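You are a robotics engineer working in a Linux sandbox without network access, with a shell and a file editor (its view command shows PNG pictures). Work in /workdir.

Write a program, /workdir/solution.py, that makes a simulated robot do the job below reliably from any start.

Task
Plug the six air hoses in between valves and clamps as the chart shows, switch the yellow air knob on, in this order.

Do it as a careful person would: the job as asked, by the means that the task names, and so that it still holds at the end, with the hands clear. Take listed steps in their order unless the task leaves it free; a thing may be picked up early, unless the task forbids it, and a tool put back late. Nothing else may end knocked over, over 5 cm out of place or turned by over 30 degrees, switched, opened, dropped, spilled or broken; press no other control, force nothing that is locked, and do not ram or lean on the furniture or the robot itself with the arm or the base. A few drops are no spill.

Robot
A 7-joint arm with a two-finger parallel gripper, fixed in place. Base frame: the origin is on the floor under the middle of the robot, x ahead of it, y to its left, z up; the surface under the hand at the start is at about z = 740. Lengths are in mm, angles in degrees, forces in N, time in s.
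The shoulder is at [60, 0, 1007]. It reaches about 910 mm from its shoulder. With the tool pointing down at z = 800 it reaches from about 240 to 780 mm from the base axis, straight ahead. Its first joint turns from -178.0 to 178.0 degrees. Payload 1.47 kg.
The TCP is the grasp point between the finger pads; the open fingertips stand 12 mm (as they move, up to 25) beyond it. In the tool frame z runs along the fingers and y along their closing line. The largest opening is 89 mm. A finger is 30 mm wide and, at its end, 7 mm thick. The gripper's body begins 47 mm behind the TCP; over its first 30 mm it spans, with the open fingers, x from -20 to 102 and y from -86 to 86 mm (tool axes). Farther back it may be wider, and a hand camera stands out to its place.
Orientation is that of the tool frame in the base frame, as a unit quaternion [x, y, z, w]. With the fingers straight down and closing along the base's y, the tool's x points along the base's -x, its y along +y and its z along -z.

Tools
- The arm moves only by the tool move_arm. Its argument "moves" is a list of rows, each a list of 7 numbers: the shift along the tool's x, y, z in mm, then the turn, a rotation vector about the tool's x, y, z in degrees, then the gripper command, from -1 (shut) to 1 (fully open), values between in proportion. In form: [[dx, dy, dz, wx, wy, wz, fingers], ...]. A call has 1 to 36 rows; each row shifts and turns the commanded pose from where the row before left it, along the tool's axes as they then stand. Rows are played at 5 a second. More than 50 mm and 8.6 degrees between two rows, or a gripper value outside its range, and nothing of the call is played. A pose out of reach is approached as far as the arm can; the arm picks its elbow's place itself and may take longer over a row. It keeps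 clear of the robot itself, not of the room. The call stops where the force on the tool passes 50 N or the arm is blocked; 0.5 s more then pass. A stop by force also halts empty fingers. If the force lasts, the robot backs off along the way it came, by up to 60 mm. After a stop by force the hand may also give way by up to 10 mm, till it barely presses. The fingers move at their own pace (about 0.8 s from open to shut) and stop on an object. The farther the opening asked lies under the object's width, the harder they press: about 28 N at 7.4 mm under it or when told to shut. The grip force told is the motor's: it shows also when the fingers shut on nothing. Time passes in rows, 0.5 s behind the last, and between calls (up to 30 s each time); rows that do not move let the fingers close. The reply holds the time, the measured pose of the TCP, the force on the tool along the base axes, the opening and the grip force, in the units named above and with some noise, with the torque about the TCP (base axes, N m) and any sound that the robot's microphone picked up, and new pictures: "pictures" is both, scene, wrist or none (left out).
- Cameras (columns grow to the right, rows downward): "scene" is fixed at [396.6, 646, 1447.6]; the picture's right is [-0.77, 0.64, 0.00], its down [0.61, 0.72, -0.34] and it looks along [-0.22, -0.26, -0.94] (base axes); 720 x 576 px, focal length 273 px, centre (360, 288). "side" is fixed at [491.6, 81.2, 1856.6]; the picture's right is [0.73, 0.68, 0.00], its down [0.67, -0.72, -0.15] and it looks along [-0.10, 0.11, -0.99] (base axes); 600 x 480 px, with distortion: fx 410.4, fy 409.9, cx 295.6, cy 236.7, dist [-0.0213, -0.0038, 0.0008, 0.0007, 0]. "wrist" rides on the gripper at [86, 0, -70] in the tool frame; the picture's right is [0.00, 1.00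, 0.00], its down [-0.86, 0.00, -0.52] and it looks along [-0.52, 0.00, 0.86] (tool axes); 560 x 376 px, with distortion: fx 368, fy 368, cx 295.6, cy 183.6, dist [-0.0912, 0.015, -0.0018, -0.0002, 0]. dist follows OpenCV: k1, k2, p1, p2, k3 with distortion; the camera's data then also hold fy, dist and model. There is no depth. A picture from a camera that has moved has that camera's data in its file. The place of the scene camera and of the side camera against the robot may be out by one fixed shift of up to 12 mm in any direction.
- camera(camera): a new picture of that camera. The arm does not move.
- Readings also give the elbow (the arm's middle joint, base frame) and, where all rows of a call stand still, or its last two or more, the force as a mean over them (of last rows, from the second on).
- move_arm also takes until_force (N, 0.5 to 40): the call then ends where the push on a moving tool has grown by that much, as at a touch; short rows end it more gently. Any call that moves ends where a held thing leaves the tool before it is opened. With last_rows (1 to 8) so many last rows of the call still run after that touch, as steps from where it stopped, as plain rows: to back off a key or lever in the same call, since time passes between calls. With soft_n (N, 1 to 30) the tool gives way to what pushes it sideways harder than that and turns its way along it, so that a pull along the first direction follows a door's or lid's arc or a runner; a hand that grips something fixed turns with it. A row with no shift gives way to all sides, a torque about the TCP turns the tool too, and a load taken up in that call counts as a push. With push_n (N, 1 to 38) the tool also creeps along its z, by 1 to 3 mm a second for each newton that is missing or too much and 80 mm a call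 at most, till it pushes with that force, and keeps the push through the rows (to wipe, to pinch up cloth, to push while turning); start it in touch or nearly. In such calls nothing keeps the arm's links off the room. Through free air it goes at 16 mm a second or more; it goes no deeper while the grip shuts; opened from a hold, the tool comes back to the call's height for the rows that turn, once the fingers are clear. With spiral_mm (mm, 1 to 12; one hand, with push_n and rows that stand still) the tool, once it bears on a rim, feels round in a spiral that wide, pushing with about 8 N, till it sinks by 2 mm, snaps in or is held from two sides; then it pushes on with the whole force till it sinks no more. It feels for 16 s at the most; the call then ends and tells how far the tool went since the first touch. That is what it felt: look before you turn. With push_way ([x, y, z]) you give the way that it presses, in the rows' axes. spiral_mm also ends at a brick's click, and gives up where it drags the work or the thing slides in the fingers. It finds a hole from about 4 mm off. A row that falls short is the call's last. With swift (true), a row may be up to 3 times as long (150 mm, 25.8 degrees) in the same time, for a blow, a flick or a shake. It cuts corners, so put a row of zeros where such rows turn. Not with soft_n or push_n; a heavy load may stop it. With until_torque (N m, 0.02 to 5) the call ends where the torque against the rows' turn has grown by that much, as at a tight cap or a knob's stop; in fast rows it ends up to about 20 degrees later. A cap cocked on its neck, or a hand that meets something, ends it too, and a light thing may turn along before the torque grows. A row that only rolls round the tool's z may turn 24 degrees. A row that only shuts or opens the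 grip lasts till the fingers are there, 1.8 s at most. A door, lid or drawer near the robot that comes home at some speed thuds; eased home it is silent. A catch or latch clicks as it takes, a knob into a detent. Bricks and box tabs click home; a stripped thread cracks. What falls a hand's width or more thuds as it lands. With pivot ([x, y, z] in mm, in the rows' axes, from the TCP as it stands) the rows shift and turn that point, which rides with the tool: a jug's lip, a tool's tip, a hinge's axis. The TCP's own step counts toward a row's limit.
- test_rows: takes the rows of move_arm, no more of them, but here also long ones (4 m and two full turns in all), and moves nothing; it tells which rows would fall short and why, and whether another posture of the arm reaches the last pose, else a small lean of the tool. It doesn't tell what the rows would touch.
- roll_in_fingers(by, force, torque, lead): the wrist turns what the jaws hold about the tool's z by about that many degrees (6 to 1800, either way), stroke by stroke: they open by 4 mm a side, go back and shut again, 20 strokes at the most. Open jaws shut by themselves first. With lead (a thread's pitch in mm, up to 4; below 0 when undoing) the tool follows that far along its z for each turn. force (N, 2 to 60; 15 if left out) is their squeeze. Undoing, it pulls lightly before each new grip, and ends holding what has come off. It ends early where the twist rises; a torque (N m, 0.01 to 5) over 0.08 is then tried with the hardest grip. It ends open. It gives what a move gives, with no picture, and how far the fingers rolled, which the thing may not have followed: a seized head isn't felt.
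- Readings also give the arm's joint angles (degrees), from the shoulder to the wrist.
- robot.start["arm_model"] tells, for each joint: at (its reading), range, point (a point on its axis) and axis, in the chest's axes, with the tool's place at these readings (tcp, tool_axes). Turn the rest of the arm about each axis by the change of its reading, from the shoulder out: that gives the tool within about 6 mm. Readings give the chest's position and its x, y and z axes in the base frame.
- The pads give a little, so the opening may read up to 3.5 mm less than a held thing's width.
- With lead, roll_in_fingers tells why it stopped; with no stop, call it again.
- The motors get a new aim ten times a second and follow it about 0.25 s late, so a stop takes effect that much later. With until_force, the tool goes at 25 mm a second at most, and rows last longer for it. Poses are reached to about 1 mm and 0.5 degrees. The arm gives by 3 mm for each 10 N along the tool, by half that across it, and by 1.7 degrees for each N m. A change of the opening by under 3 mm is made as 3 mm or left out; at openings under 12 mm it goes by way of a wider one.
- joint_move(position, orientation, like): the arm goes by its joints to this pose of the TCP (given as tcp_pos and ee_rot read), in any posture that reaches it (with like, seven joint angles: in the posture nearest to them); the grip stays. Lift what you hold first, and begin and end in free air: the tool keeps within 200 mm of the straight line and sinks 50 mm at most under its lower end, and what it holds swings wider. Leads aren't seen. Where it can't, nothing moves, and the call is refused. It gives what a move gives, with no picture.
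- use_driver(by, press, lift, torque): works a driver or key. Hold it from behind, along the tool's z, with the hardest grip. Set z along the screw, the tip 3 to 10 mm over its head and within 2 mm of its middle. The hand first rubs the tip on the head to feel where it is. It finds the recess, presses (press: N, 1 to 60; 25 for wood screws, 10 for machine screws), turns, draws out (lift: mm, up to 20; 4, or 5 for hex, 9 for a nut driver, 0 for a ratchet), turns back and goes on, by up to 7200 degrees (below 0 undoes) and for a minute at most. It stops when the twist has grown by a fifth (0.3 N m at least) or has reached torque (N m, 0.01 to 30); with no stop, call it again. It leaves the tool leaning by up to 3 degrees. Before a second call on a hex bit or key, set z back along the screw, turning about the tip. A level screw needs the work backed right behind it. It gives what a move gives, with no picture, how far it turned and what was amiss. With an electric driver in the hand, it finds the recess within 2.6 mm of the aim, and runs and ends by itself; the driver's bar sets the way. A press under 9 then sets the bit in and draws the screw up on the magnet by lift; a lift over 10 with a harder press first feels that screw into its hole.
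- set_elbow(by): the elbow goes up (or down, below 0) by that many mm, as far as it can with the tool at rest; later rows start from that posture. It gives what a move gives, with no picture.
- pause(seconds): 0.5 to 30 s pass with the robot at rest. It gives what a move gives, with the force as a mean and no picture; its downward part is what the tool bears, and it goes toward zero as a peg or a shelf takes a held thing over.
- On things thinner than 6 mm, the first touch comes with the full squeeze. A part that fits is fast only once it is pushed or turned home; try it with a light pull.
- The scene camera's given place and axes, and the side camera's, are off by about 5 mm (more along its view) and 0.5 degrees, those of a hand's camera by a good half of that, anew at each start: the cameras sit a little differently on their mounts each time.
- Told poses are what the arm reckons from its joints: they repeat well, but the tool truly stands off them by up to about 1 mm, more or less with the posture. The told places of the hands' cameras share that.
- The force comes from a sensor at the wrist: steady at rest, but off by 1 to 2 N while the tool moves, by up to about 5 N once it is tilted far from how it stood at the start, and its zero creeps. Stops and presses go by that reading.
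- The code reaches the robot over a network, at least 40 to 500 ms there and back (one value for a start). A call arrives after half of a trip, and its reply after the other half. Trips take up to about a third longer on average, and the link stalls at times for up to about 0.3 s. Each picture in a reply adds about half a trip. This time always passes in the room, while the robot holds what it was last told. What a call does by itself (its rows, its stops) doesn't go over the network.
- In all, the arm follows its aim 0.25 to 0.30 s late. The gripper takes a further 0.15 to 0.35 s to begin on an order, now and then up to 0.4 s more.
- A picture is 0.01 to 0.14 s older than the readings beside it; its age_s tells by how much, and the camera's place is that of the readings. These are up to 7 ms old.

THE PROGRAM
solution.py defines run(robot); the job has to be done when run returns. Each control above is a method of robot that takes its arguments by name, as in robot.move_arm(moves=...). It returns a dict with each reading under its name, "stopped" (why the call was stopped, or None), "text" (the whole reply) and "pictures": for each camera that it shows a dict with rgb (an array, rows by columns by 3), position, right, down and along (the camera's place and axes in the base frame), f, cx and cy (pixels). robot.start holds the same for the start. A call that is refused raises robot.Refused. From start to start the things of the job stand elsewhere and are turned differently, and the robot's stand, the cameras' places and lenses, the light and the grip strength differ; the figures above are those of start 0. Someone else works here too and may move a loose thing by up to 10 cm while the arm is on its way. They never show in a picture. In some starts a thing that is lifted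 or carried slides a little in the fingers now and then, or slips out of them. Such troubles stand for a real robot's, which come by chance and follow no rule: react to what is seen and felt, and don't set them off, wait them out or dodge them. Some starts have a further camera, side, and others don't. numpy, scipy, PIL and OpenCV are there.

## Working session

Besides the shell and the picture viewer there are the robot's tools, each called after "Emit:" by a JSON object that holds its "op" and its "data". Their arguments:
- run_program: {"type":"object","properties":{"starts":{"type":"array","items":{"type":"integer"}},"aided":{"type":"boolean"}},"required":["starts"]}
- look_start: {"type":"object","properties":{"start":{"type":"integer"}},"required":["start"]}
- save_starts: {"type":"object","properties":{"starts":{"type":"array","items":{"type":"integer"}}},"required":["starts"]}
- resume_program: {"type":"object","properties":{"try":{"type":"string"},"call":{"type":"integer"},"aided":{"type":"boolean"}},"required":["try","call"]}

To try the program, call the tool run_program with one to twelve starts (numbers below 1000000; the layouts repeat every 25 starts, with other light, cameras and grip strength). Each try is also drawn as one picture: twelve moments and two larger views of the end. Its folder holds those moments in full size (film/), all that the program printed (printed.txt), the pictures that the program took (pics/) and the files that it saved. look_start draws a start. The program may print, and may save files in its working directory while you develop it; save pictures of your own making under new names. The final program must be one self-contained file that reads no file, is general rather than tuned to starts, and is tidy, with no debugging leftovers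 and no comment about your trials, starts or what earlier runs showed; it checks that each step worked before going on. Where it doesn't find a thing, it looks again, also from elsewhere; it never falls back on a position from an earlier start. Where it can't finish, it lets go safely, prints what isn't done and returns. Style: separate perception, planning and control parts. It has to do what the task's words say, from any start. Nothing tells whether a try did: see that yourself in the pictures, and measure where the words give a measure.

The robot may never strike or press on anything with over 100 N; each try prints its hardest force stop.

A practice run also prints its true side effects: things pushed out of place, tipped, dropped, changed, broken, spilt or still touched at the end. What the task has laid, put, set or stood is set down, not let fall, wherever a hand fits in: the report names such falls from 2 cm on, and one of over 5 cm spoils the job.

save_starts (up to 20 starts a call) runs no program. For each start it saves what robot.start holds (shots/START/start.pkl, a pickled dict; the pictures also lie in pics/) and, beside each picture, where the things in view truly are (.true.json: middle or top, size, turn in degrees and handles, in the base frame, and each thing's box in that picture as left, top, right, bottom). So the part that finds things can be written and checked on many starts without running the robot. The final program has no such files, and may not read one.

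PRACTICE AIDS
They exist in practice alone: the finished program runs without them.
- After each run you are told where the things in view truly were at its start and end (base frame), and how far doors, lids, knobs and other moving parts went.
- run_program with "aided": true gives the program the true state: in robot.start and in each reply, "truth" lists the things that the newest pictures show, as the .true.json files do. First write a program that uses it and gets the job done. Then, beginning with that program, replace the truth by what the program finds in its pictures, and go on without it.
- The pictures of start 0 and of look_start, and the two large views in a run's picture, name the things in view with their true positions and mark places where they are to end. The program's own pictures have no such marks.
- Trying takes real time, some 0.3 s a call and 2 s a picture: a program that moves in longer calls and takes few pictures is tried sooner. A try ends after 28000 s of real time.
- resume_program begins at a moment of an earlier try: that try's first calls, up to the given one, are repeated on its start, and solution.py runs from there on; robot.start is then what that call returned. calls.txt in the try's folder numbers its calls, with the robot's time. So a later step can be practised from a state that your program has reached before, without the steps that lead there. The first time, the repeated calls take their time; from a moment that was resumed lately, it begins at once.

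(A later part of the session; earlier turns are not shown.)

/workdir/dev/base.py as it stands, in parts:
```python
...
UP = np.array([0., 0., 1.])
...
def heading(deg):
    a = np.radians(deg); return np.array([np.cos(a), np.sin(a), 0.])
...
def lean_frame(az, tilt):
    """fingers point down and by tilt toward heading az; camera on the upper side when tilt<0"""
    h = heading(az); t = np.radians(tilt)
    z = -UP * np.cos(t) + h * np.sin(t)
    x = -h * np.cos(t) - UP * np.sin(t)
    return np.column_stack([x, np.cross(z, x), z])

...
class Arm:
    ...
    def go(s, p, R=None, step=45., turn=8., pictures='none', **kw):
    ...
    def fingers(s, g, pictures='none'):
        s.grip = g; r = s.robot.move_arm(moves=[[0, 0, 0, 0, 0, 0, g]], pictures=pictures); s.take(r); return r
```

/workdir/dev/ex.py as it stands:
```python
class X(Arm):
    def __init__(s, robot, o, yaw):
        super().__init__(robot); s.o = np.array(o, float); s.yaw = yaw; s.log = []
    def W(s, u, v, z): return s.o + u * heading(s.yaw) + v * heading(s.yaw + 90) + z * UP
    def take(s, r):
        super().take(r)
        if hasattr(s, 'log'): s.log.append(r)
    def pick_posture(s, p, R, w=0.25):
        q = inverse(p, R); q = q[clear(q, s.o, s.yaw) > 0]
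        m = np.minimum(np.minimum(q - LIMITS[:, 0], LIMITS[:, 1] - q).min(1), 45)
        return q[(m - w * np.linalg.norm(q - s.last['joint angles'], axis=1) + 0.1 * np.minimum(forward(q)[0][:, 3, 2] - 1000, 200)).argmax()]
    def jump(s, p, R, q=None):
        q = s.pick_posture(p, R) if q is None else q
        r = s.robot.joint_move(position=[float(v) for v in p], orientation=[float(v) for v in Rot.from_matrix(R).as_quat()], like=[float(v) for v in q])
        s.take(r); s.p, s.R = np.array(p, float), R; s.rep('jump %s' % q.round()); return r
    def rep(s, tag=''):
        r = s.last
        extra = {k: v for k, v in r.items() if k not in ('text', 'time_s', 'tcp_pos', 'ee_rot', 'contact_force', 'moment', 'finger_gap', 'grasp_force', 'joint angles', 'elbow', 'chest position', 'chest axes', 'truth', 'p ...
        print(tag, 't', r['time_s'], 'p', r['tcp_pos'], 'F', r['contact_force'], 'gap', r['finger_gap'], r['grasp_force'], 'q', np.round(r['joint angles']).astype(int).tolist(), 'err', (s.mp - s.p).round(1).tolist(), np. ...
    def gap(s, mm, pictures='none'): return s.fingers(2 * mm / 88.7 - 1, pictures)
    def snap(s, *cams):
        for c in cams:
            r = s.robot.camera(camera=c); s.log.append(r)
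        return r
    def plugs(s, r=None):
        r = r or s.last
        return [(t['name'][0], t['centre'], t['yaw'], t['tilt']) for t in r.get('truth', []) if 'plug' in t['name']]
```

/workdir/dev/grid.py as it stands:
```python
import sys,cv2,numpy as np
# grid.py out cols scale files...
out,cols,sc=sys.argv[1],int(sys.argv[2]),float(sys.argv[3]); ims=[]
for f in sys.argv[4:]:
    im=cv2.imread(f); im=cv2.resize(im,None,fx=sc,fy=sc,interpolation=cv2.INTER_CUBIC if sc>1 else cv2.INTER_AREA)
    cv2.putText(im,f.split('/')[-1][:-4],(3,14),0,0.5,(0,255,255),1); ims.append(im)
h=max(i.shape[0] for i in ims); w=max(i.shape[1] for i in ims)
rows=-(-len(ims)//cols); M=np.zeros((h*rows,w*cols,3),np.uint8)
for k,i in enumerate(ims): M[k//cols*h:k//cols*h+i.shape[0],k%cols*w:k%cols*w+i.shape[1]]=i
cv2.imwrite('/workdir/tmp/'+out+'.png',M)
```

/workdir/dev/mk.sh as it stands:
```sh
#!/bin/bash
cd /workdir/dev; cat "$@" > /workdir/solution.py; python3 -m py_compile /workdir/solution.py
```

```bash
cd /workdir/runs; d=$(ls -d * | tail -1); cut -c1-420 $d/printed.txt; ls $d/pics/*.png | xargs -n1 basename | tr '\n' ' '
```

```text
jump [114.  22. -23. 108. -39.  77. 128.] t 5.4 p [192.5, 470.8, 918.5] F [0.6, 0.1, -0.2] gap 88.7 0.0 q [112, 21, -20, 108, -40, 77, 128] err [-0.0, -0.1, -0.1] [0.1, -0.1, -0.2] {}
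 t 8.8 p [211.6, 464.1, 828.3] F [0.4, -0.1, 0.1] gap 40.1 0.1 q [108, 30, -20, 112, -41, 66, 135] err [0.2, -0.2, -0.3] [-0.1, -0.1, -0.2] {}
 t 11.6 p [220.0, 461.6, 780.6] F [0.6, -0.2, -0.3] gap 27.9 0.1 q [107, 36, -20, 112, -42, 61, 138] err [0.1, 0.3, 0.0] [-0.1, 0.0, -0.2] {}
touch t 14.3 p [220.0, 461.2, 767.4] F [0.2, -0.6, 0.8] gap 27.6 0.1 q [106, 37, -19, 112, -42, 60, 139] err [0.0, 0.0, 0.0] [0.0, 0.0, 0.0] {'stopped': "stopped in row 9: the force on the tool changed by as much as was asked; the commanded pose now lies on the row's line, as far along as the tool got", 'stopped in row 9': "the force on the tool changed by as much as was asked; the commanded pose now lies on the row'
[ 0.1071843  -0.19429124 -1.17203304]
 t 15.5 p [220.1, 461.2, 768.5] F [0.6, -0.2, -0.1] gap 27.9 0.0 q [106, 37, -19, 112, -42, 60, 139] err [0.1, 0.0, 0.1] [-0.0, -0.1, -0.0] {}
shut t 16.9 p [220.1, 461.2, 768.4] F [0.6, -0.2, 0.1] gap 14.4 27.6 q [106, 37, -19, 112, -42, 60, 139] err [0.1, 0.0, 0.0] [-0.0, -0.1, -0.0] {'mean force': [0.59, -0.2, -0.1]}
[('b', [221.0, 406.0, 748.0], -55.0, 90), ('b', [238.0, 455.0, 749.0], -26.0, 91), ('b', [333.0, 434.0, 748.0], -115.0, 91), ('b', [369.0, 471.0, 748.0], -138.0, 90), ('b', [402.0, 543.0, 749.0], -145.0, 87), ('b', [413.0, 572.0, 748.0], -88.0, 91), ('r', [573.0, 20.0, 748.0], 2.0, 90), ('r', [609.0, 58.0, 748.0], -84.0, 90), ('r', [662.0, 74.0, 748.0], 17.0, 90), ('r', [690.0, 117.0, 748.0], -65.0, 91)]
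 t 18.5 p [220.0, 461.6, 808.1] F [0.4, -0.1, -0.3] gap 14.4 28.0 q [107, 32, -20, 112, -42, 64, 136] err [0.0, 0.4, -0.3] [-0.0, -0.1, -0.0] {}
[('b', [220.0, 405.0, 748.0], 69.0, 90), ('b', [238.0, 455.0, 788.0], -26.0, 91), ('b', [333.0, 434.0, 748.0], -115.0, 91), ('b', [369.0, 471.0, 748.0], -138.0, 90), ('b', [402.0, 543.0, 749.0], -145.0, 87), ('b', [413.0, 572.0, 748.0], -88.0, 91), ('r', [573.0, 20.0, 748.0], 2.0, 90), ('r', [609.0, 58.0, 748.0], -84.0, 90), ('r', [662.0, 74.0, 748.0], 17.0, 90), ('r', [690.0, 117.0, 748.0], -65.0, 91)]
 t 20.4 p [220.2, 460.7, 918.4] F [0.1, -0.5, -0.4] gap 14.4 28.1 q [108, 19, -19, 111, -42, 75, 128] err [0.2, -0.5, 0.0] [-0.0, -0.2, -0.0] {}
axis [ 6.92994592e-17  9.74401989e-18 -1.00000000e+00]
 t 26.1 p [208.8, 464.7, 905.2] F [0.7, 0.0, -0.5] gap 14.4 27.7 q [92, 16, -4, 112, -39, 71, -53] err [0.5, -0.6, -0.8] [0.2, -0.2, 0.0] {}
[('b', [258.0, 553.0, 763.0], -21.0, 5), ('b', [228.0, 458.0, 886.0], -20.0, 1), ('b', [333.0, 434.0, 748.0], -114.0, 91), ('b', [369.0, 471.0, 748.0], -137.0, 90), ('b', [402.0, 543.0, 749.0], -145.0, 87), ('b', [413.0, 572.0, 748.0], -88.0, 91), ('r', [573.0, 20.0, 748.0], 2.0, 90), ('r', [609.0, 58.0, 748.0], -84.0, 90), ('r', [662.0, 74.0, 748.0], 17.0, 90), ('r', [690.0, 117.0, 748.0], -65.0, 91)]
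[438.50719344 387.72753955   0.        ]
 t 29.7 p [429.8, 404.1, 899.5] F [0.5, -0.4, -0.1] gap 14.4 27.6 q [76, 16, -17, 116, -47, 50, -69] err [-0.2, -1.0, 0.3] [-0.4, -0.0, 0.1] {}
[('b', [488.0, 476.0, 773.0], -22.0, 9), ('b', [449.0, 398.0, 880.0], -20.0, 1), ('b', [333.0, 434.0, 748.0], -113.0, 91), ('b', [369.0, 471.0, 748.0], -138.0, 90), ('b', [402.0, 543.0, 749.0], -144.0, 87), ('b', [413.0, 572.0, 748.0], -87.0, 91), ('r', [573.0, 20.0, 748.0], 2.0, 90), ('r', [609.0, 58.0, 748.0], -84.0, 90), ('r', [662.0, 74.0, 748.0], 17.0, 90), ('r', [690.0, 117.0, 748.0], -65.0, 91)]
 t 31.4 p [429.4, 405.0, 844.7] F [0.5, -0.2, -0.4] gap 14.4 27.5 q [75, 23, -17, 117, -50, 45, -64] err [-0.6, -0.1, 0.5] [-0.4, -0.0, 0.1] {}
[('b', [484.0, 468.0, 773.0], -26.0, 5), ('b', [448.0, 399.0, 826.0], -20.0, 1), ('b', [333.0, 434.0, 748.0], -113.0, 91), ('b', [369.0, 471.0, 748.0], -138.0, 90), ('b', [402.0, 543.0, 749.0], -144.0, 87), ('b', [413.0, 572.0, 748.0], -87.0, 91), ('r', [573.0, 20.0, 748.0], 2.0, 90), ('r', [609.0, 58.0, 748.0], -84.0, 90), ('r', [662.0, 74.0, 748.0], 17.0, 90), ('r', [690.0, 117.0, 748.0], -65.0, 91)]
000_scene.png 000_side.png 000_wrist.png 003_wrist.png 004_wrist.png 006_wrist.png 008_wrist.png 010_wrist.png 012_wrist.png 013_scene.png 013_wrist.png 014_scene.png 014_wrist.png 015_side.png 016_scene.png 016_wrist.png 017_wrist.png 018_side.png 
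```

```bash
cd /workdir/runs/004_start0/pics; python3 /workdir/dev/grid.py a 3 1.1 006_wrist.png 010_wrist.png 012_wrist.png 013_scene.png 014_scene.png 016_scene.png 014_wrist.png 016_wrist.png 017_wrist.png
```

```text
(no output)
```

View /workdir/tmp/a.png

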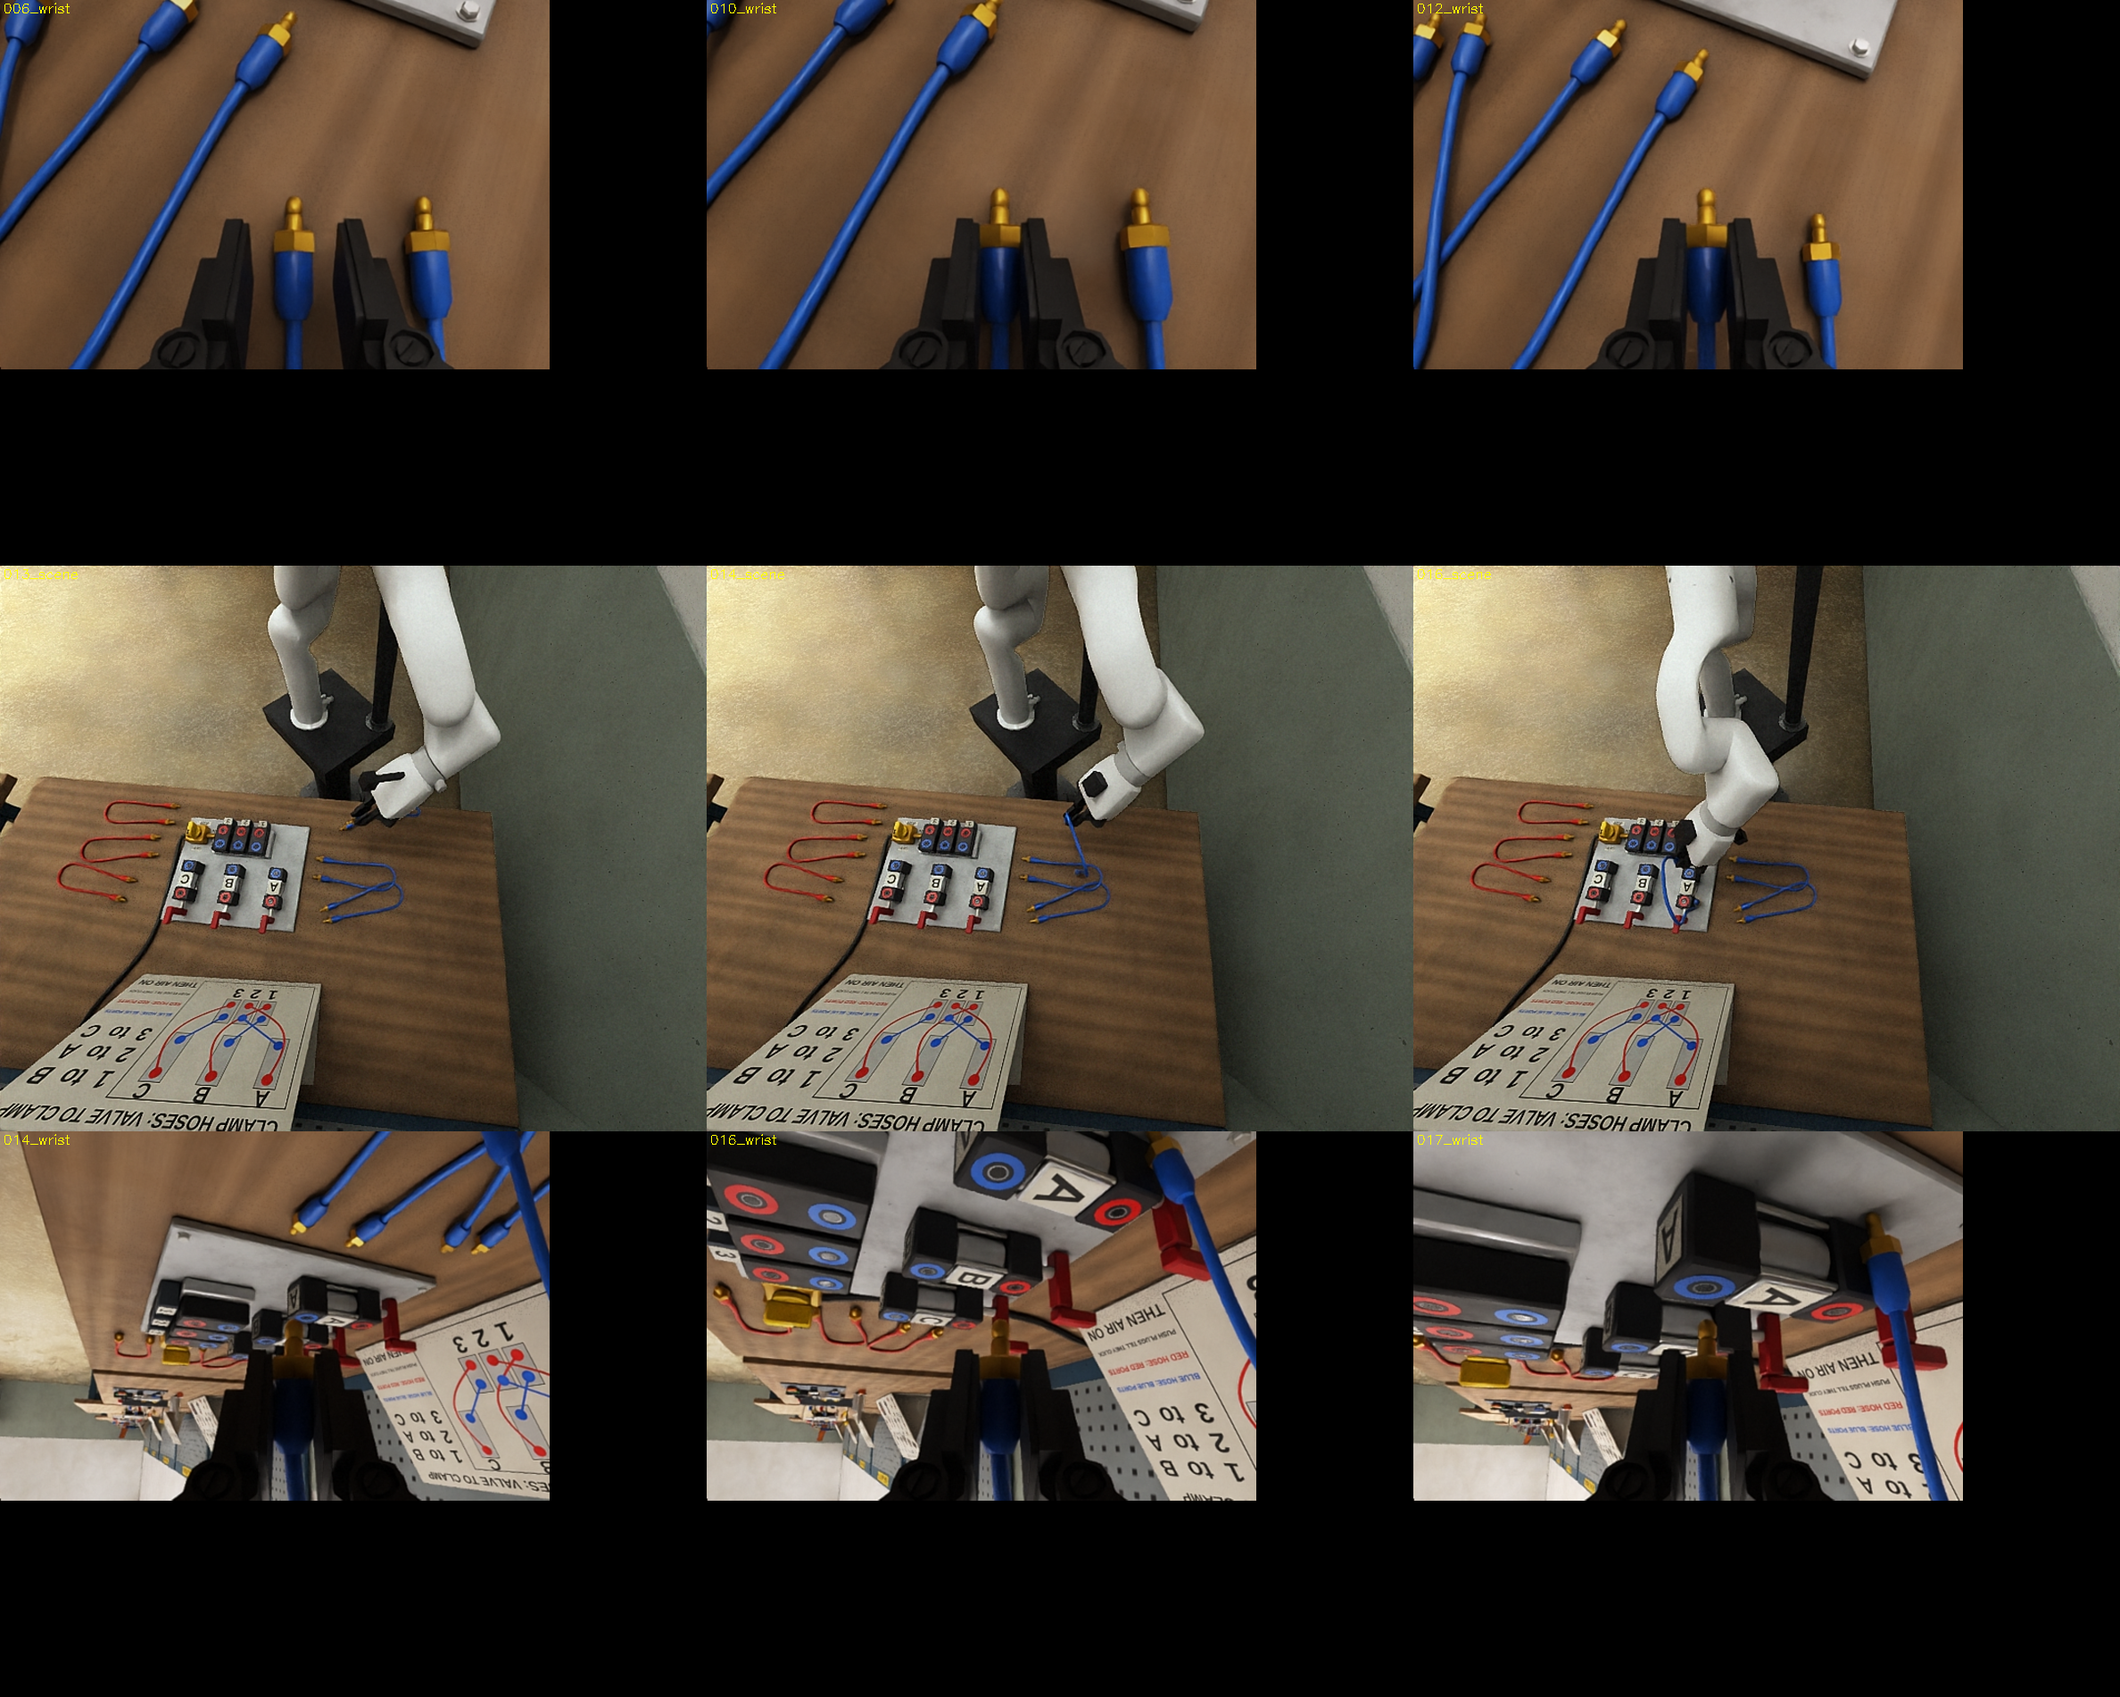

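```bash
cd /workdir/dev; cat /workdir/runs/004_start0/calls.txt | tail -3; python3 - <<'E'
s=open('ex.py').read()
s=s.replace("print(tag, 't', r['time_s'],","print(tag, 'real %.0f' % (time.time() - T0), 't', r['time_s'],").replace("class X(","T0 = time.time()\nclass X(")
s=s.replace("""and v}""","""and v and not k.startswith('stopped in')}
        if r['stopped']: extra['stopped'] = r['stopped'][:70]""")
s=s.replace("""return [(t['name'][0], t['centre'], t['yaw'], t['tilt']) for t in r.get('truth', []) if 'plug' in t['name']]""","""return [(t['name'][0], t['centre'], t['yaw'], t['tilt']) for t in r.get('truth', []) if 'plug' in t['name'] and t['centre'][2] > 750]""")
open('ex.py','w').write(s)
E
cat > e3.py <<'E'
def run(robot):
    a = X(robot, (495.5, 283.5, 0), 45); a.grip = -1
    try:
        th = 40; R = lean_frame(-19.3, th); G = np.array([-10.5, 0, 19.5]); at = lambda p: p - R @ G
        port = np.array([449.2, 398.0, 791]); a.rep('start')
        a.go(at(port + 38 * UP), R, pictures='wrist'); a.rep(); print(a.plugs())
        for k in range(6):
            a.go(a.p - 3 * UP, step=3, until_force=30); a.rep('down %d' % k)
            if a.last['stopped']: break
        a.snap('wrist'); print(a.plugs(a.log[-1]))
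        a.go(a.p + 3 * UP, step=1, until_force=6); a.rep('pull'); print(a.last['text'])
        a.gap(26, 'wrist'); a.rep(); print(a.plugs())
        a.go(a.p - 90 * R[:, 2], step=30, pictures='both'); a.rep(); print(a.plugs())
    finally:
        pickle.dump(a.log, open('log.pkl', 'wb'))
E
./mk.sh base.py kinl.py ex.py e3.py
```

```text
13 29.7 s move_arm
14 31.4 s move_arm
15 32.0 s camera
```

Emit:
{"op": "resume_program", "data": {"try": "004_start0", "call": 15, "aided": true}}

```text
start 0: the program ran to its end; ended at 45 s after 11 calls; force stops 0; side effects: none; picture: runs/005_start0/film.png
truly, at the start (base frame, mm): blue air hose middle [123.0, 468.0, 744.0]; blue hose plug middle [221.0, 406.0, 748.0], turned -54.0 degrees; blue hose plug middle [238.0, 455.0, 748.0], turned 25.0 degrees; blue air hose middle [276.0, 537.0, 746.0]; blue hose plug middle [333.0, 434.0, 748.0], turned -115.0 degrees; blue hose plug middle [369.0, 471.0, 748.0], turned -138.0 degrees; blue air hose middle [303.0, 601.0, 746.0]; blue hose plug middle [402.0, 543.0, 749.0], turned -145.0 degrees; blue hose plug middle [413.0, 572.0, 748.0], turned -88.0 degrees; red air hose middle [672.0, -39.0, 744.0]; red hose plug middle [573.0, 20.0, 748.0], turned 2.0 degrees; red hose plug middle [609.0, 58.0, 748.0], turned -84.0 degrees; red air hose middle [767.0, 29.0, 744.0]; red hose plug middle [662.0, 74.0, 748.0], turned 17.0 degrees; red hose plug middle [690.0, 117.0, 748.0], turned -65.0 degrees; red air hose middle [851.0, 70.0, 744.0]
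truly, at the end (base frame, mm): blue air hose middle [479.0, 444.0, 899.0]; blue hose plug middle [483.0, 467.0, 773.0], turned -25.0 degrees; blue hose plug middle [451.0, 398.0, 803.0], turned -21.0 degrees; blue air hose middle [276.0, 536.0, 746.0]; blue hose plug middle [333.0, 434.0, 748.0], turned -113.0 degrees; blue hose plug middle [369.0, 471.0, 748.0], turned -138.0 degrees; blue air hose middle [303.0, 601.0, 746.0]; blue hose plug middle [402.0, 543.0, 749.0], turned -144.0 degrees; blue hose plug middle [413.0, 572.0, 748.0], turned -87.0 degrees; red air hose middle [672.0, -39.0, 744.0]; red hose plug middle [573.0, 20.0, 748.0], turned 2.0 degrees; red hose plug middle [609.0, 58.0, 748.0], turned -84.0 degrees; red air hose middle [767.0, 29.0, 744.0]; red hose plug middle [662.0, 74.0, 748.0], turned 17.0 degrees; red hose plug middle [690.0, 117.0, 748.0], turned -65.0 degrees; red air hose middle [851.0, 70.0, 744.0]
1.0]], 'slides': [False, False, False, False, False, False, False], 'tcp': [169.5, 466.1, 102.6], 'tool_axes': [[-1.0, -0.0005, -0.0003], [-0.0005, 1.0, -0.001], [0.0003, -0.001, -1.0]]}}
 real 75 t 33.3 p [430.1, 405.0, 837.4] F [0.3, -0.2, -0.3] gap 14.4 28.5 q [75, 24, -17, 116, -49, 45, -63] err [0.3, 0.2, 0.2] [0.5, 0.2, 0.3] {}
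[('b', [484.0, 468.0, 773.0], -26.0, 5), ('b', [449.0, 398.0, 818.0], -20.0, 1)]
down 0 real 77 t 34.5 p [430.3, 404.9, 833.9] F [0.4, -0.2, -0.2] gap 14.4 27.5 q [75, 24, -17, 116, -50, 44, -63] err [0.5, 0.1, -0.3] [0.4, 0.2, 0.1] {}
down 1 real 79 t 35.5 p [430.1, 404.8, 831.6] F [0.6, -0.3, -0.2] gap 14.4 27.8 q [75, 25, -17, 116, -50, 44, -63] err [0.3, -0.0, 0.4] [0.5, 0.2, 0.3] {}
down 2 real 81 t 36.5 p [430.4, 404.8, 829.3] F [0.5, -1.4, 2.4] gap 14.4 27.5 q [75, 25, -17, 116, -50, 44, -62] err [0.6, -0.0, 1.1] [0.5, -0.0, 0.2] {}
down 3 real 85 t 37.6 p [431.8, 404.2, 826.7] F [1.8, -1.1, 3.4] gap 14.4 28.1 q [75, 25, -17, 116, -50, 44, -62] err [2.0, -0.6, 1.5] [0.4, -0.1, 0.2] {}
down 4 real 87 t 38.6 p [431.6, 404.4, 825.4] F [0.9, -2.8, 6.2] gap 14.4 28.0 q [75, 26, -17, 116, -50, 44, -62] err [1.8, -0.4, 3.2] [0.6, -0.3, 0.3] {}
down 5 real 90 t 39.6 p [431.6, 404.2, 822.2] F [1.7, -1.4, 4.8] gap 14.4 28.0 q [75, 26, -17, 116, -50, 43, -61] err [1.8, -0.6, 3.0] [0.4, -0.2, 0.3] {}
[('b', [483.0, 467.0, 773.0], -25.0, 2), ('b', [451.0, 397.0, 803.0], -21.0, 1)]
pull real 98 t 41.6 p [431.6, 404.2, 822.2] F [4.2, 0.1, 0.2] gap 14.4 28.0 q [75, 26, -17, 116, -51, 43, -62] err [1.8, -0.6, 0.0] [0.3, -0.1, 0.2] {}
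time_s: 41.6
tcp_pos: [431.6, 404.2, 822.2]
ee_rot: [0.16, 0.926, -0.059, 0.338]
contact_force: [4.2, 0.1, 0.2]
moment: [0.05, -0.18, 0.05]
finger_gap: 14.4
grasp_force: 28.0
joint angles: [74.8, 25.8, -17.1, 116.0, -50.6, 43.3, -61.5]
elbow: [119.9, 162.0, 1249.0]
joints allow a turn about the tool's z of: [310.0, -120.0]
chest position: [0.0, -0.0, 1006.9]
chest axes: [[1.0, 0.0, -0.0001], [0.0, 1.0, 0.0], [0.0001, 0.0, 1.0]]
 real 106 t 43.0 p [430.1, 405.4, 822.4] F [0.3, -0.1, 0.0] gap 26.0 0.1 q [75, 26, -17, 116, -50, 44, -61] err [0.3, 0.6, 0.2] [0.3, -0.1, 0.2] {'mean force': [1.2, -0.25, 0.2]}
[('b', [483.0, 467.0, 773.0], -25.0, 2), ('b', [451.0, 398.0, 803.0], -21.0, 1)]
 real 115 t 44.7 p [375.7, 424.2, 891.3] F [0.4, 0.1, 0.0] gap 26.0 0.0 q [79, 16, -13, 116, -46, 55, -64] err [0.5, 0.3, 0.2] [0.2, 0.1, -0.0] {}
[('b', [483.0, 467.0, 773.0], -25.0, 2), ('b', [451.0, 398.0, 803.0], -21.0, 1)]
```

```bash
cd /workdir/runs; d=$(ls -d * | tail -1); echo $d; ls $d/pics/*.png | xargs -n1 basename | tr '\n' ' '
```

```text
005_start0
021_side.png 022_wrist.png 030_wrist.png 033_wrist.png 034_scene.png 034_wrist.png 
```

```bash
cd /workdir/dev; cat /workdir/runs/005_start0/calls.txt | tail -12 | tr '\n' ';'; sed -i "s/'truth', 'pictures',/'truth', 'pictures', 'arm_model',/" ex.py; cat > e3.py <<'E'
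def run(robot):
    a = X(robot, (495.5, 283.5, 0), 45); a.grip = -1
    try:
        th = 40; R = lean_frame(-19.3, th); G = np.array([-10.5, 0, 19.5]); at = lambda p: p - R @ G
        a.rep('start')
        for k in range(7):
            a.go(a.p - 2 * UP, step=3); a.rep('down %d' % k)
            if a.last['stopped'] or a.last['contact_force'][2] > 28: break
        a.snap('wrist'); print(a.plugs(a.log[-1]))
        a.go(a.p + UP * (a.mp[2] - a.p[2] + 7), step=3); a.rep('pull')
        a.go(a.p - UP * 5, step=3); a.rep('back')
        a.gap(26); a.rep()
        a.go(a.p - 90 * R[:, 2], step=30, pictures='wrist'); a.rep(); print(a.plugs())
    finally:
        pickle.dump(a.log, open('log.pkl', 'wb'))
E
./mk.sh base.py kinl.py ex.py e3.py; cd ../runs/005_start0/pics; python3 /workdir/dev/grid.py a 3 1.1 022_wrist.png 030_wrist.png 034_wrist.png
```

```text
15 32.0 s camera;16 33.3 s move_arm;17 34.5 s move_arm;18 35.5 s move_arm;19 36.5 s move_arm;20 37.6 s move_arm;21 38.6 s move_arm;22 39.6 s move_arm;23 39.9 s camera;24 41.6 s move_arm;25 43.0 s move_arm;26 44.7 s move_arm;
```

View /workdir/tmp/a.png

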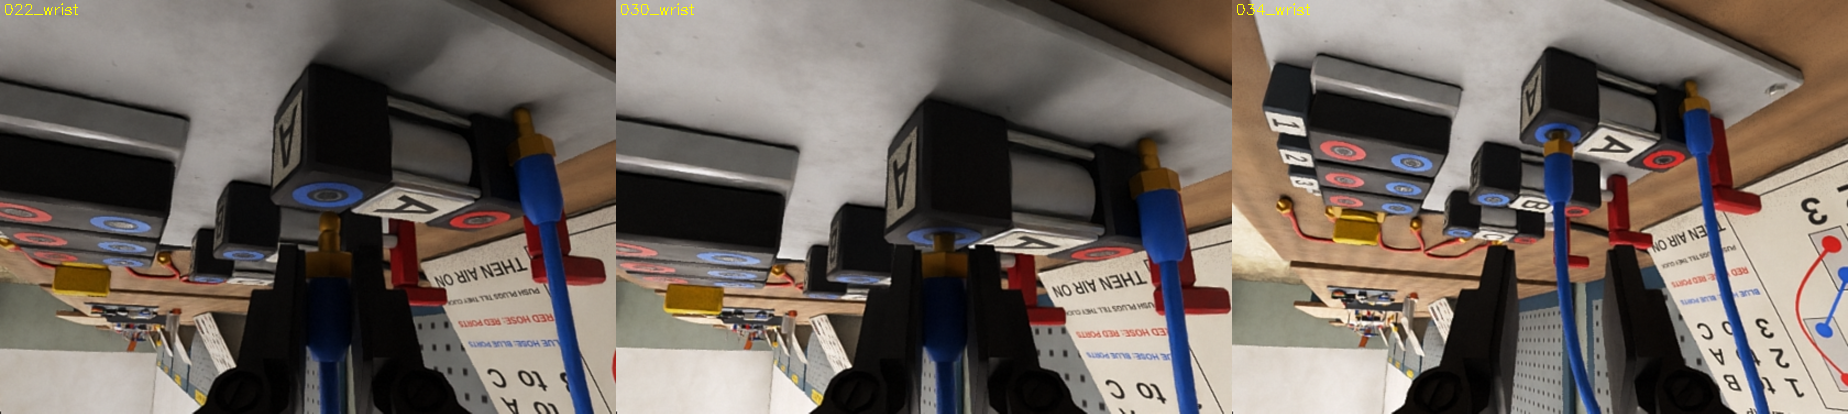

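Emit:
{"op": "resume_program", "data": {"try": "005_start0", "call": 22, "aided": true}}

```text
start 0: the program ran to its end; ended at 52 s after 10 calls; force stops 1, the hardest at 50 N; side effects: none; picture: runs/006_start0/film.png
truly, at the start (base frame, mm): blue air hose middle [123.0, 468.0, 744.0]; blue hose plug middle [221.0, 406.0, 748.0], turned -54.0 degrees; blue hose plug middle [238.0, 455.0, 748.0], turned 25.0 degrees; blue air hose middle [276.0, 537.0, 746.0]; blue hose plug middle [333.0, 434.0, 748.0], turned -115.0 degrees; blue hose plug middle [369.0, 471.0, 748.0], turned -138.0 degrees; blue air hose middle [303.0, 601.0, 746.0]; blue hose plug middle [402.0, 543.0, 749.0], turned -145.0 degrees; blue hose plug middle [413.0, 572.0, 748.0], turned -88.0 degrees; red air hose middle [672.0, -39.0, 744.0]; red hose plug middle [573.0, 20.0, 748.0], turned 2.0 degrees; red hose plug middle [609.0, 58.0, 748.0], turned -84.0 degrees; red air hose middle [767.0, 29.0, 744.0]; red hose plug middle [662.0, 74.0, 748.0], turned 17.0 degrees; red hose plug middle [690.0, 117.0, 748.0], turned -65.0 degrees; red air hose middle [851.0, 70.0, 744.0]
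truly, at the end (base frame, mm): blue air hose middle [479.0, 442.0, 898.0]; blue hose plug middle [483.0, 467.0, 773.0], turned -25.0 degrees; blue hose plug middle [451.0, 398.0, 800.0], turned -21.0 degrees; blue air hose middle [276.0, 536.0, 746.0]; blue hose plug middle [333.0, 434.0, 748.0], turned -113.0 degrees; blue hose plug middle [369.0, 471.0, 748.0], turned -138.0 degrees; blue air hose middle [303.0, 601.0, 746.0]; blue hose plug middle [402.0, 543.0, 749.0], turned -144.0 degrees; blue hose plug middle [413.0, 572.0, 748.0], turned -87.0 degrees; red air hose middle [672.0, -39.0, 744.0]; red hose plug middle [573.0, 20.0, 748.0], turned 2.0 degrees; red hose plug middle [609.0, 58.0, 748.0], turned -84.0 degrees; red air hose middle [767.0, 29.0, 744.0]; red hose plug middle [662.0, 74.0, 748.0], turned 17.0 degrees; red hose plug middle [690.0, 117.0, 748.0], turned -65.0 degrees; red air hose middle [851.0, 70.0, 744.0]
start real 15 t 39.6 p [431.7, 404.1, 822.2] F [1.7, -1.4, 4.8] gap 14.4 27.8 q [75, 26, -17, 116, -50, 43, -61] err [0.0, 0.0, 0.0] [0.0, 0.0, 0.0] {}
down 0 real 16 t 40.9 p [431.6, 404.2, 821.7] F [0.8, -2.3, 7.7] gap 14.4 28.5 q [75, 26, -17, 116, -51, 43, -61] err [-0.1, 0.1, 1.5] [-0.1, -0.2, 0.1] {}
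down 1 real 18 t 42.0 p [431.6, 404.5, 821.3] F [-0.4, -4.8, 11.2] gap 14.4 28.4 q [75, 26, -17, 116, -51, 44, -61] err [-0.1, 0.4, 3.1] [0.1, -0.4, 0.0] {}
down 2 real 21 t 43.0 p [431.6, 404.6, 820.3] F [-1.0, -4.0, 14.0] gap 14.4 27.8 q [75, 26, -17, 116, -51, 43, -61] err [-0.1, 0.5, 4.1] [-0.1, -0.3, 0.2] {}
down 3 real 23 t 44.1 p [431.6, 404.7, 819.9] F [-1.9, -4.9, 16.0] gap 14.4 27.9 q [75, 26, -17, 116, -51, 43, -61] err [-0.1, 0.6, 5.7] [-0.0, -0.5, 0.2] {}
down 4 real 25 t 45.3 p [431.7, 404.6, 816.3] F [0.9, -0.4, 1.5] gap 14.4 27.8 q [77, 27, -19, 116, -50, 42, -61] err [0.0, 0.0, 0.0] [0.0, 0.0, 0.0] {'stopped': 'stopped in row 1: the force on the tool passed its limit at 50 N (the ', 'heard': 'snap', 'stops so far': '1, the hardest at 50 N'}
[('b', [483.0, 467.0, 773.0], -25.0, 1), ('b', [451.0, 398.0, 798.0], -21.0, 1)]
pull real 31 t 47.3 p [431.8, 404.1, 818.7] F [3.9, 3.2, -9.3] gap 14.4 27.3 q [77, 26, -19, 116, -50, 42, -62] err [0.1, -0.5, -4.6] [-0.1, 0.3, -0.1] {'stops so far': '1, the hardest at 50 N'}
back real 34 t 48.5 p [431.6, 404.3, 818.7] F [0.3, -0.1, -0.6] gap 14.4 28.0 q [77, 26, -19, 116, -50, 42, -61] err [-0.1, -0.3, 0.4] [0.0, 0.0, 0.0] {'stops so far': '1, the hardest at 50 N'}
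 real 36 t 50.0 p [431.7, 404.3, 818.7] F [0.5, -0.3, -0.1] gap 26.0 0.0 q [77, 26, -19, 116, -50, 42, -61] err [0.0, -0.3, 0.4] [0.0, 0.0, 0.0] {'mean force': [0.4, -0.16, -0.17], 'stops so far': '1, the hardest at 50 N'}
 real 41 t 51.5 p [376.6, 423.5, 886.7] F [0.4, -0.3, -0.2] gap 26.0 0.2 q [81, 17, -15, 116, -46, 54, -64] err [-0.5, -0.2, -0.5] [0.0, 0.0, 0.0] {'stops so far': '1, the hardest at 50 N'}
[('b', [483.0, 467.0, 773.0], -25.0, 1), ('b', [451.0, 398.0, 800.0], -21.0, 1)]
```

```bash
cd /workdir/runs; d=$(ls -d * | tail -1); echo $d; head -3 $d/printed.txt; cd $d/pics; python3 /workdir/dev/grid.py a 3 1.1 *wrist.png
```

```text
006_start0
start real 15 t 39.6 p [431.7, 404.1, 822.2] F [1.7, -1.4, 4.8] gap 14.4 27.8 q [75, 26, -17, 116, -50, 43, -61] err [0.0, 0.0, 0.0] [0.0, 0.0, 0.0] {}
down 0 real 16 t 40.9 p [431.6, 404.2, 821.7] F [0.8, -2.3, 7.7] gap 14.4 28.5 q [75, 26, -17, 116, -51, 43, -61] err [-0.1, 0.1, 1.5] [-0.1, -0.2, 0.1] {}
down 1 real 18 t 42.0 p [431.6, 404.5, 821.3] F [-0.4, -4.8, 11.2] gap 14.4 28.4 q [75, 26, -17, 116, -51, 44, -61] err [-0.1, 0.4, 3.1] [0.1, -0.4, 0.0] {}
```

View /workdir/tmp/a.png

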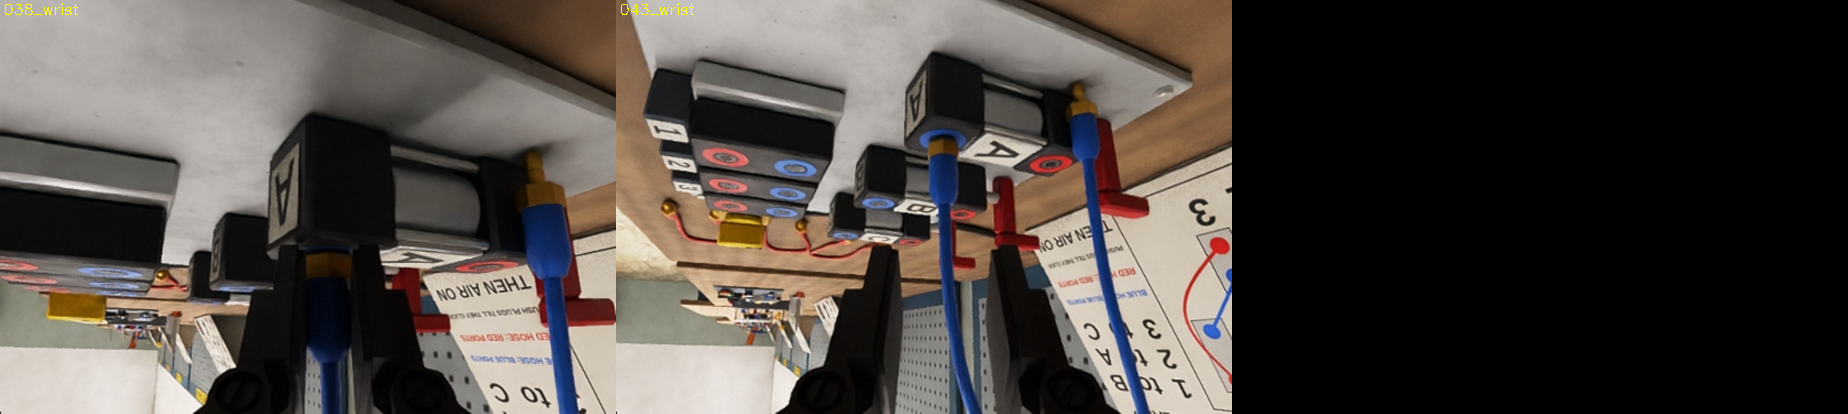

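```bash
cd /workdir/dev; tail -1 /workdir/runs/006_start0/calls.txt; cat > e4.py <<'E'
def run(robot):
    a = X(robot, (497, 283.7, 0), 45); a.grip = 2 * 34 / 88.7 - 1
    try:
        th = 25; R = lean_frame(45 - 90, th); G = np.array([-3., 0, 14]); at = lambda p: p - R @ G
        c = np.array([483., 467, 773]); g = c + 10 * UP
        a.go(at(g) - 70 * heading(-45) + 50 * UP, R, pictures='wrist'); a.rep()
        a.go(at(g) - 30 * heading(-45) + 15 * UP, R); a.rep()
        a.go(at(g), R, step=12, pictures='wrist'); a.rep(); print(a.plugs())
        a.fingers(-1, 'wrist'); a.rep(); print(a.plugs())
        a.go(at(g + 75 * UP), step=30); a.rep()
        R = lean_frame(45 - 60, th); a.go(at(a.W(75, 30, 860)), R, step=30, pictures='both'); a.rep(); print(a.plugs())
        R = lean_frame(45 - 20, th); a.go(at(a.W(-32.4, 0, 845)), R, step=30, pictures='both'); a.rep(); print(a.plugs())
        a.go(at(a.W(-32.4, 0, 825)), R, step=10, pictures='wrist'); a.rep(); print(a.plugs())
        a.go(at(a.W(-32.4, 0, 795)), R, step=1.5, until_force=27); a.rep('push')
        a.go(a.mp + 5 * UP, step=3); a.rep('pull')
        a.gap(26); a.rep()
        a.go(a.p - 70 * heading(25) + 60 * UP, step=30, pictures='wrist'); a.rep(); print(a.plugs())
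        R = lean_frame(45 - 30, 30); a.go(a.W(-170, 130, 960), R, pictures='both'); a.rep()
    finally:
        pickle.dump(a.log, open('log.pkl', 'wb'))
E
./mk.sh base.py kinl.py ex.py e4.py
```

```text
32 51.5 s move_arm
```

Emit:
{"op": "resume_program", "data": {"try": "006_start0", "call": 32, "aided": true}}

```text
start 0: the program ran to its end; ended at 78 s after 13 calls; force stops 5, the hardest at 63 N; side effects: none; picture: runs/007_start0/film.png
truly, at the start (base frame, mm): blue air hose middle [123.0, 468.0, 744.0]; blue hose plug middle [221.0, 406.0, 748.0], turned -54.0 degrees; blue hose plug middle [238.0, 455.0, 748.0], turned 25.0 degrees; blue air hose middle [276.0, 537.0, 746.0]; blue hose plug middle [333.0, 434.0, 748.0], turned -115.0 degrees; blue hose plug middle [369.0, 471.0, 748.0], turned -138.0 degrees; blue air hose middle [303.0, 601.0, 746.0]; blue hose plug middle [402.0, 543.0, 749.0], turned -145.0 degrees; blue hose plug middle [413.0, 572.0, 748.0], turned -88.0 degrees; red air hose middle [672.0, -39.0, 744.0]; red hose plug middle [573.0, 20.0, 748.0], turned 2.0 degrees; red hose plug middle [609.0, 58.0, 748.0], turned -84.0 degrees; red air hose middle [767.0, 29.0, 744.0]; red hose plug middle [662.0, 74.0, 748.0], turned 17.0 degrees; red hose plug middle [690.0, 117.0, 748.0], turned -65.0 degrees; red air hose middle [851.0, 70.0, 744.0]
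truly, at the end (base frame, mm): blue air hose middle [481.0, 440.0, 892.0]; blue hose plug middle [456.0, 440.0, 772.0], turned -28.0 degrees; blue hose plug middle [451.0, 398.0, 800.0], turned -21.0 degrees; blue air hose middle [276.0, 536.0, 746.0]; blue hose plug middle [333.0, 434.0, 748.0], turned -113.0 degrees; blue hose plug middle [369.0, 471.0, 748.0], turned -138.0 degrees; blue air hose middle [303.0, 601.0, 746.0]; blue hose plug middle [402.0, 543.0, 749.0], turned -144.0 degrees; blue hose plug middle [413.0, 572.0, 748.0], turned -87.0 degrees; red air hose middle [672.0, -39.0, 744.0]; red hose plug middle [573.0, 20.0, 748.0], turned 2.0 degrees; red hose plug middle [609.0, 58.0, 748.0], turned -84.0 degrees; red air hose middle [767.0, 29.0, 744.0]; red hose plug middle [662.0, 74.0, 748.0], turned 17.0 degrees; red hose plug middle [690.0, 117.0, 748.0], turned -65.0 degrees; red air hose middle [851.0, 70.0, 744.0]
, -21.0, 1)]
 real 56 t 59.7 p [474.9, 472.4, 795.6] F [1.7, 2.6, -3.3] gap 30.0 27.8 q [64, 47, -11, 80, -18, 60, -69] err [0.0, 0.0, 0.0] [0.0, 0.0, 0.0] {'stopped': 'stopped in row 3: the force on the tool passed its limit at 63 N (the ', 'stops so far': '2, the hardest at 63 N'}
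 real 67 t 60.9 p [473.7, 471.9, 796.9] F [2.0, 3.6, -5.3] gap 30.0 27.7 q [63, 44, -10, 84, -19, 56, -71] err [0.0, 0.0, 0.0] [0.0, 0.0, 0.0] {'stopped': 'stopped in row 3: the force on the tool passed its limit at 50 N (the ', 'stops so far': '3, the hardest at 63 N'}
[('b', [483.0, 467.0, 773.0], -28.0, 4), ('b', [451.0, 398.0, 800.0], -21.0, 1)]
 real 78 t 62.7 p [472.2, 471.2, 797.1] F [2.4, 4.9, -4.0] gap 30.4 28.0 q [63, 42, -10, 88, -20, 53, -72] err [0.0, 0.0, 0.0] [0.0, 0.0, 0.0] {'stopped': 'stopped in row 3: the force on the tool passed its limit at 54 N (the ', 'stops so far': '4, the hardest at 63 N'}
[('b', [482.0, 467.0, 773.0], -27.0, 4), ('b', [451.0, 398.0, 800.0], -21.0, 1)]
 real 87 t 65.1 p [448.2, 449.7, 799.4] F [-1.7, 0.5, -0.6] gap 14.4 27.9 q [59, 31, -6, 107, -27, 35, -84] err [0.0, 0.0, 0.0] [0.0, 0.0, 0.0] {'stopped': 'stopped in row 7: the force on the tool passed its limit at 59 N (the ', 'stops so far': '5, the hardest at 63 N'}
[('b', [460.0, 448.0, 773.0], -10.0, 8), ('b', [451.0, 398.0, 800.0], -21.0, 1)]
push real 98 t 69.9 p [441.4, 442.9, 799.7] F [-0.2, 2.0, -1.1] gap 14.4 28.2 q [57, 28, -5, 113, -30, 29, -89] err [0.0, 0.0, 0.0] [0.0, 0.0, 0.0] {'stopped': 'stopped in row 19: the force on the tool changed by as much as was ask', 'stops so far': '5, the hardest at 63 N'}
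pull real 102 t 71.4 p [440.2, 443.0, 804.3] F [-1.8, 2.6, -2.0] gap 14.4 28.1 q [57, 27, -4, 113, -29, 29, -90] err [-1.2, 0.1, -0.4] [-0.0, 0.1, -0.2] {'stops so far': '5, the hardest at 63 N'}
 real 105 t 72.8 p [441.7, 442.4, 807.0] F [-1.1, 0.9, 2.2] gap 26.4 0.0 q [57, 27, -5, 113, -30, 29, -90] err [0.3, -0.5, 2.3] [-0.0, -0.2, -0.0] {'mean force': [-2.0, 2.56, -0.53], 'stops so far': '5, the hardest at 63 N'}
 real 111 t 74.6 p [377.6, 411.8, 865.3] F [0.5, 0.1, 0.0] gap 26.4 0.0 q [59, 11, -3, 126, -30, 35, -87] err [-0.4, -1.5, 0.6] [0.1, -0.2, -0.1] {'stops so far': '5, the hardest at 63 N'}
[('b', [456.0, 440.0, 772.0], -28.0, 21), ('b', [451.0, 398.0, 800.0], -21.0, 1)]
 real 120 t 77.4 p [285.1, 255.3, 960.9] F [0.6, -0.1, 0.1] gap 26.4 0.1 q [64, -42, -6, 161, -36, 44, -113] err [0.2, -0.1, 0.9] [0.2, -0.3, -0.1] {'stops so far': '5, the hardest at 63 N'}
```

```bash
cd /workdir/runs; d=$(ls -d * | tail -1); echo $d; head -6 $d/printed.txt | cut -c1-200; cd $d/pics; python3 /workdir/dev/grid.py a 4 0.9 *wrist.png
```

```text
007_start0
 real 34 t 53.3 p [428.6, 523.9, 845.2] F [0.3, 0.0, 0.3] gap 34.0 0.1 q [69, 48, -10, 69, -17, 72, -66] err [1.2, 1.3, 0.8] [0.3, -0.2, 0.4] {'stops so far': '1, the hardest at 50 N'}
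 real 35 t 54.7 p [456.6, 495.2, 810.5] F [0.6, -0.1, 0.7] gap 34.0 0.0 q [68, 48, -12, 76, -17, 64, -68] err [0.9, 0.9, 1.1] [0.1, -0.2, 0.3] {'stops so far': '1, the hardest at 50 N'}
 real 41 t 56.1 p [476.7, 473.7, 795.2] F [-2.6, -0.2, 1.2] gap 34.4 1.6 q [66, 48, -13, 79, -18, 61, -69] err [-0.2, 0.6, 0.8] [0.2, -0.2, 0.1] {'stops so far': '1, the hardest at 50 N'}
[('b', [483.0, 467.0, 773.0], -25.0, 3), ('b', [451.0, 398.0, 800.0], -21.0, 1)]
 real 51 t 58.1 p [474.8, 472.6, 795.1] F [-5.3, -2.2, 2.2] gap 30.0 27.6 q [65, 48, -13, 79, -18, 61, -69] err [-2.1, -0.5, 0.7] [0.6, -0.2, 0.2] {'mean force': [-4.51, -1.6, 2.02], 'stops so far': '
[('b', [483.0, 467.0, 773.0], -25.0, 3), ('b', [451.0, 398.0, 800.0], -21.0, 1)]
```

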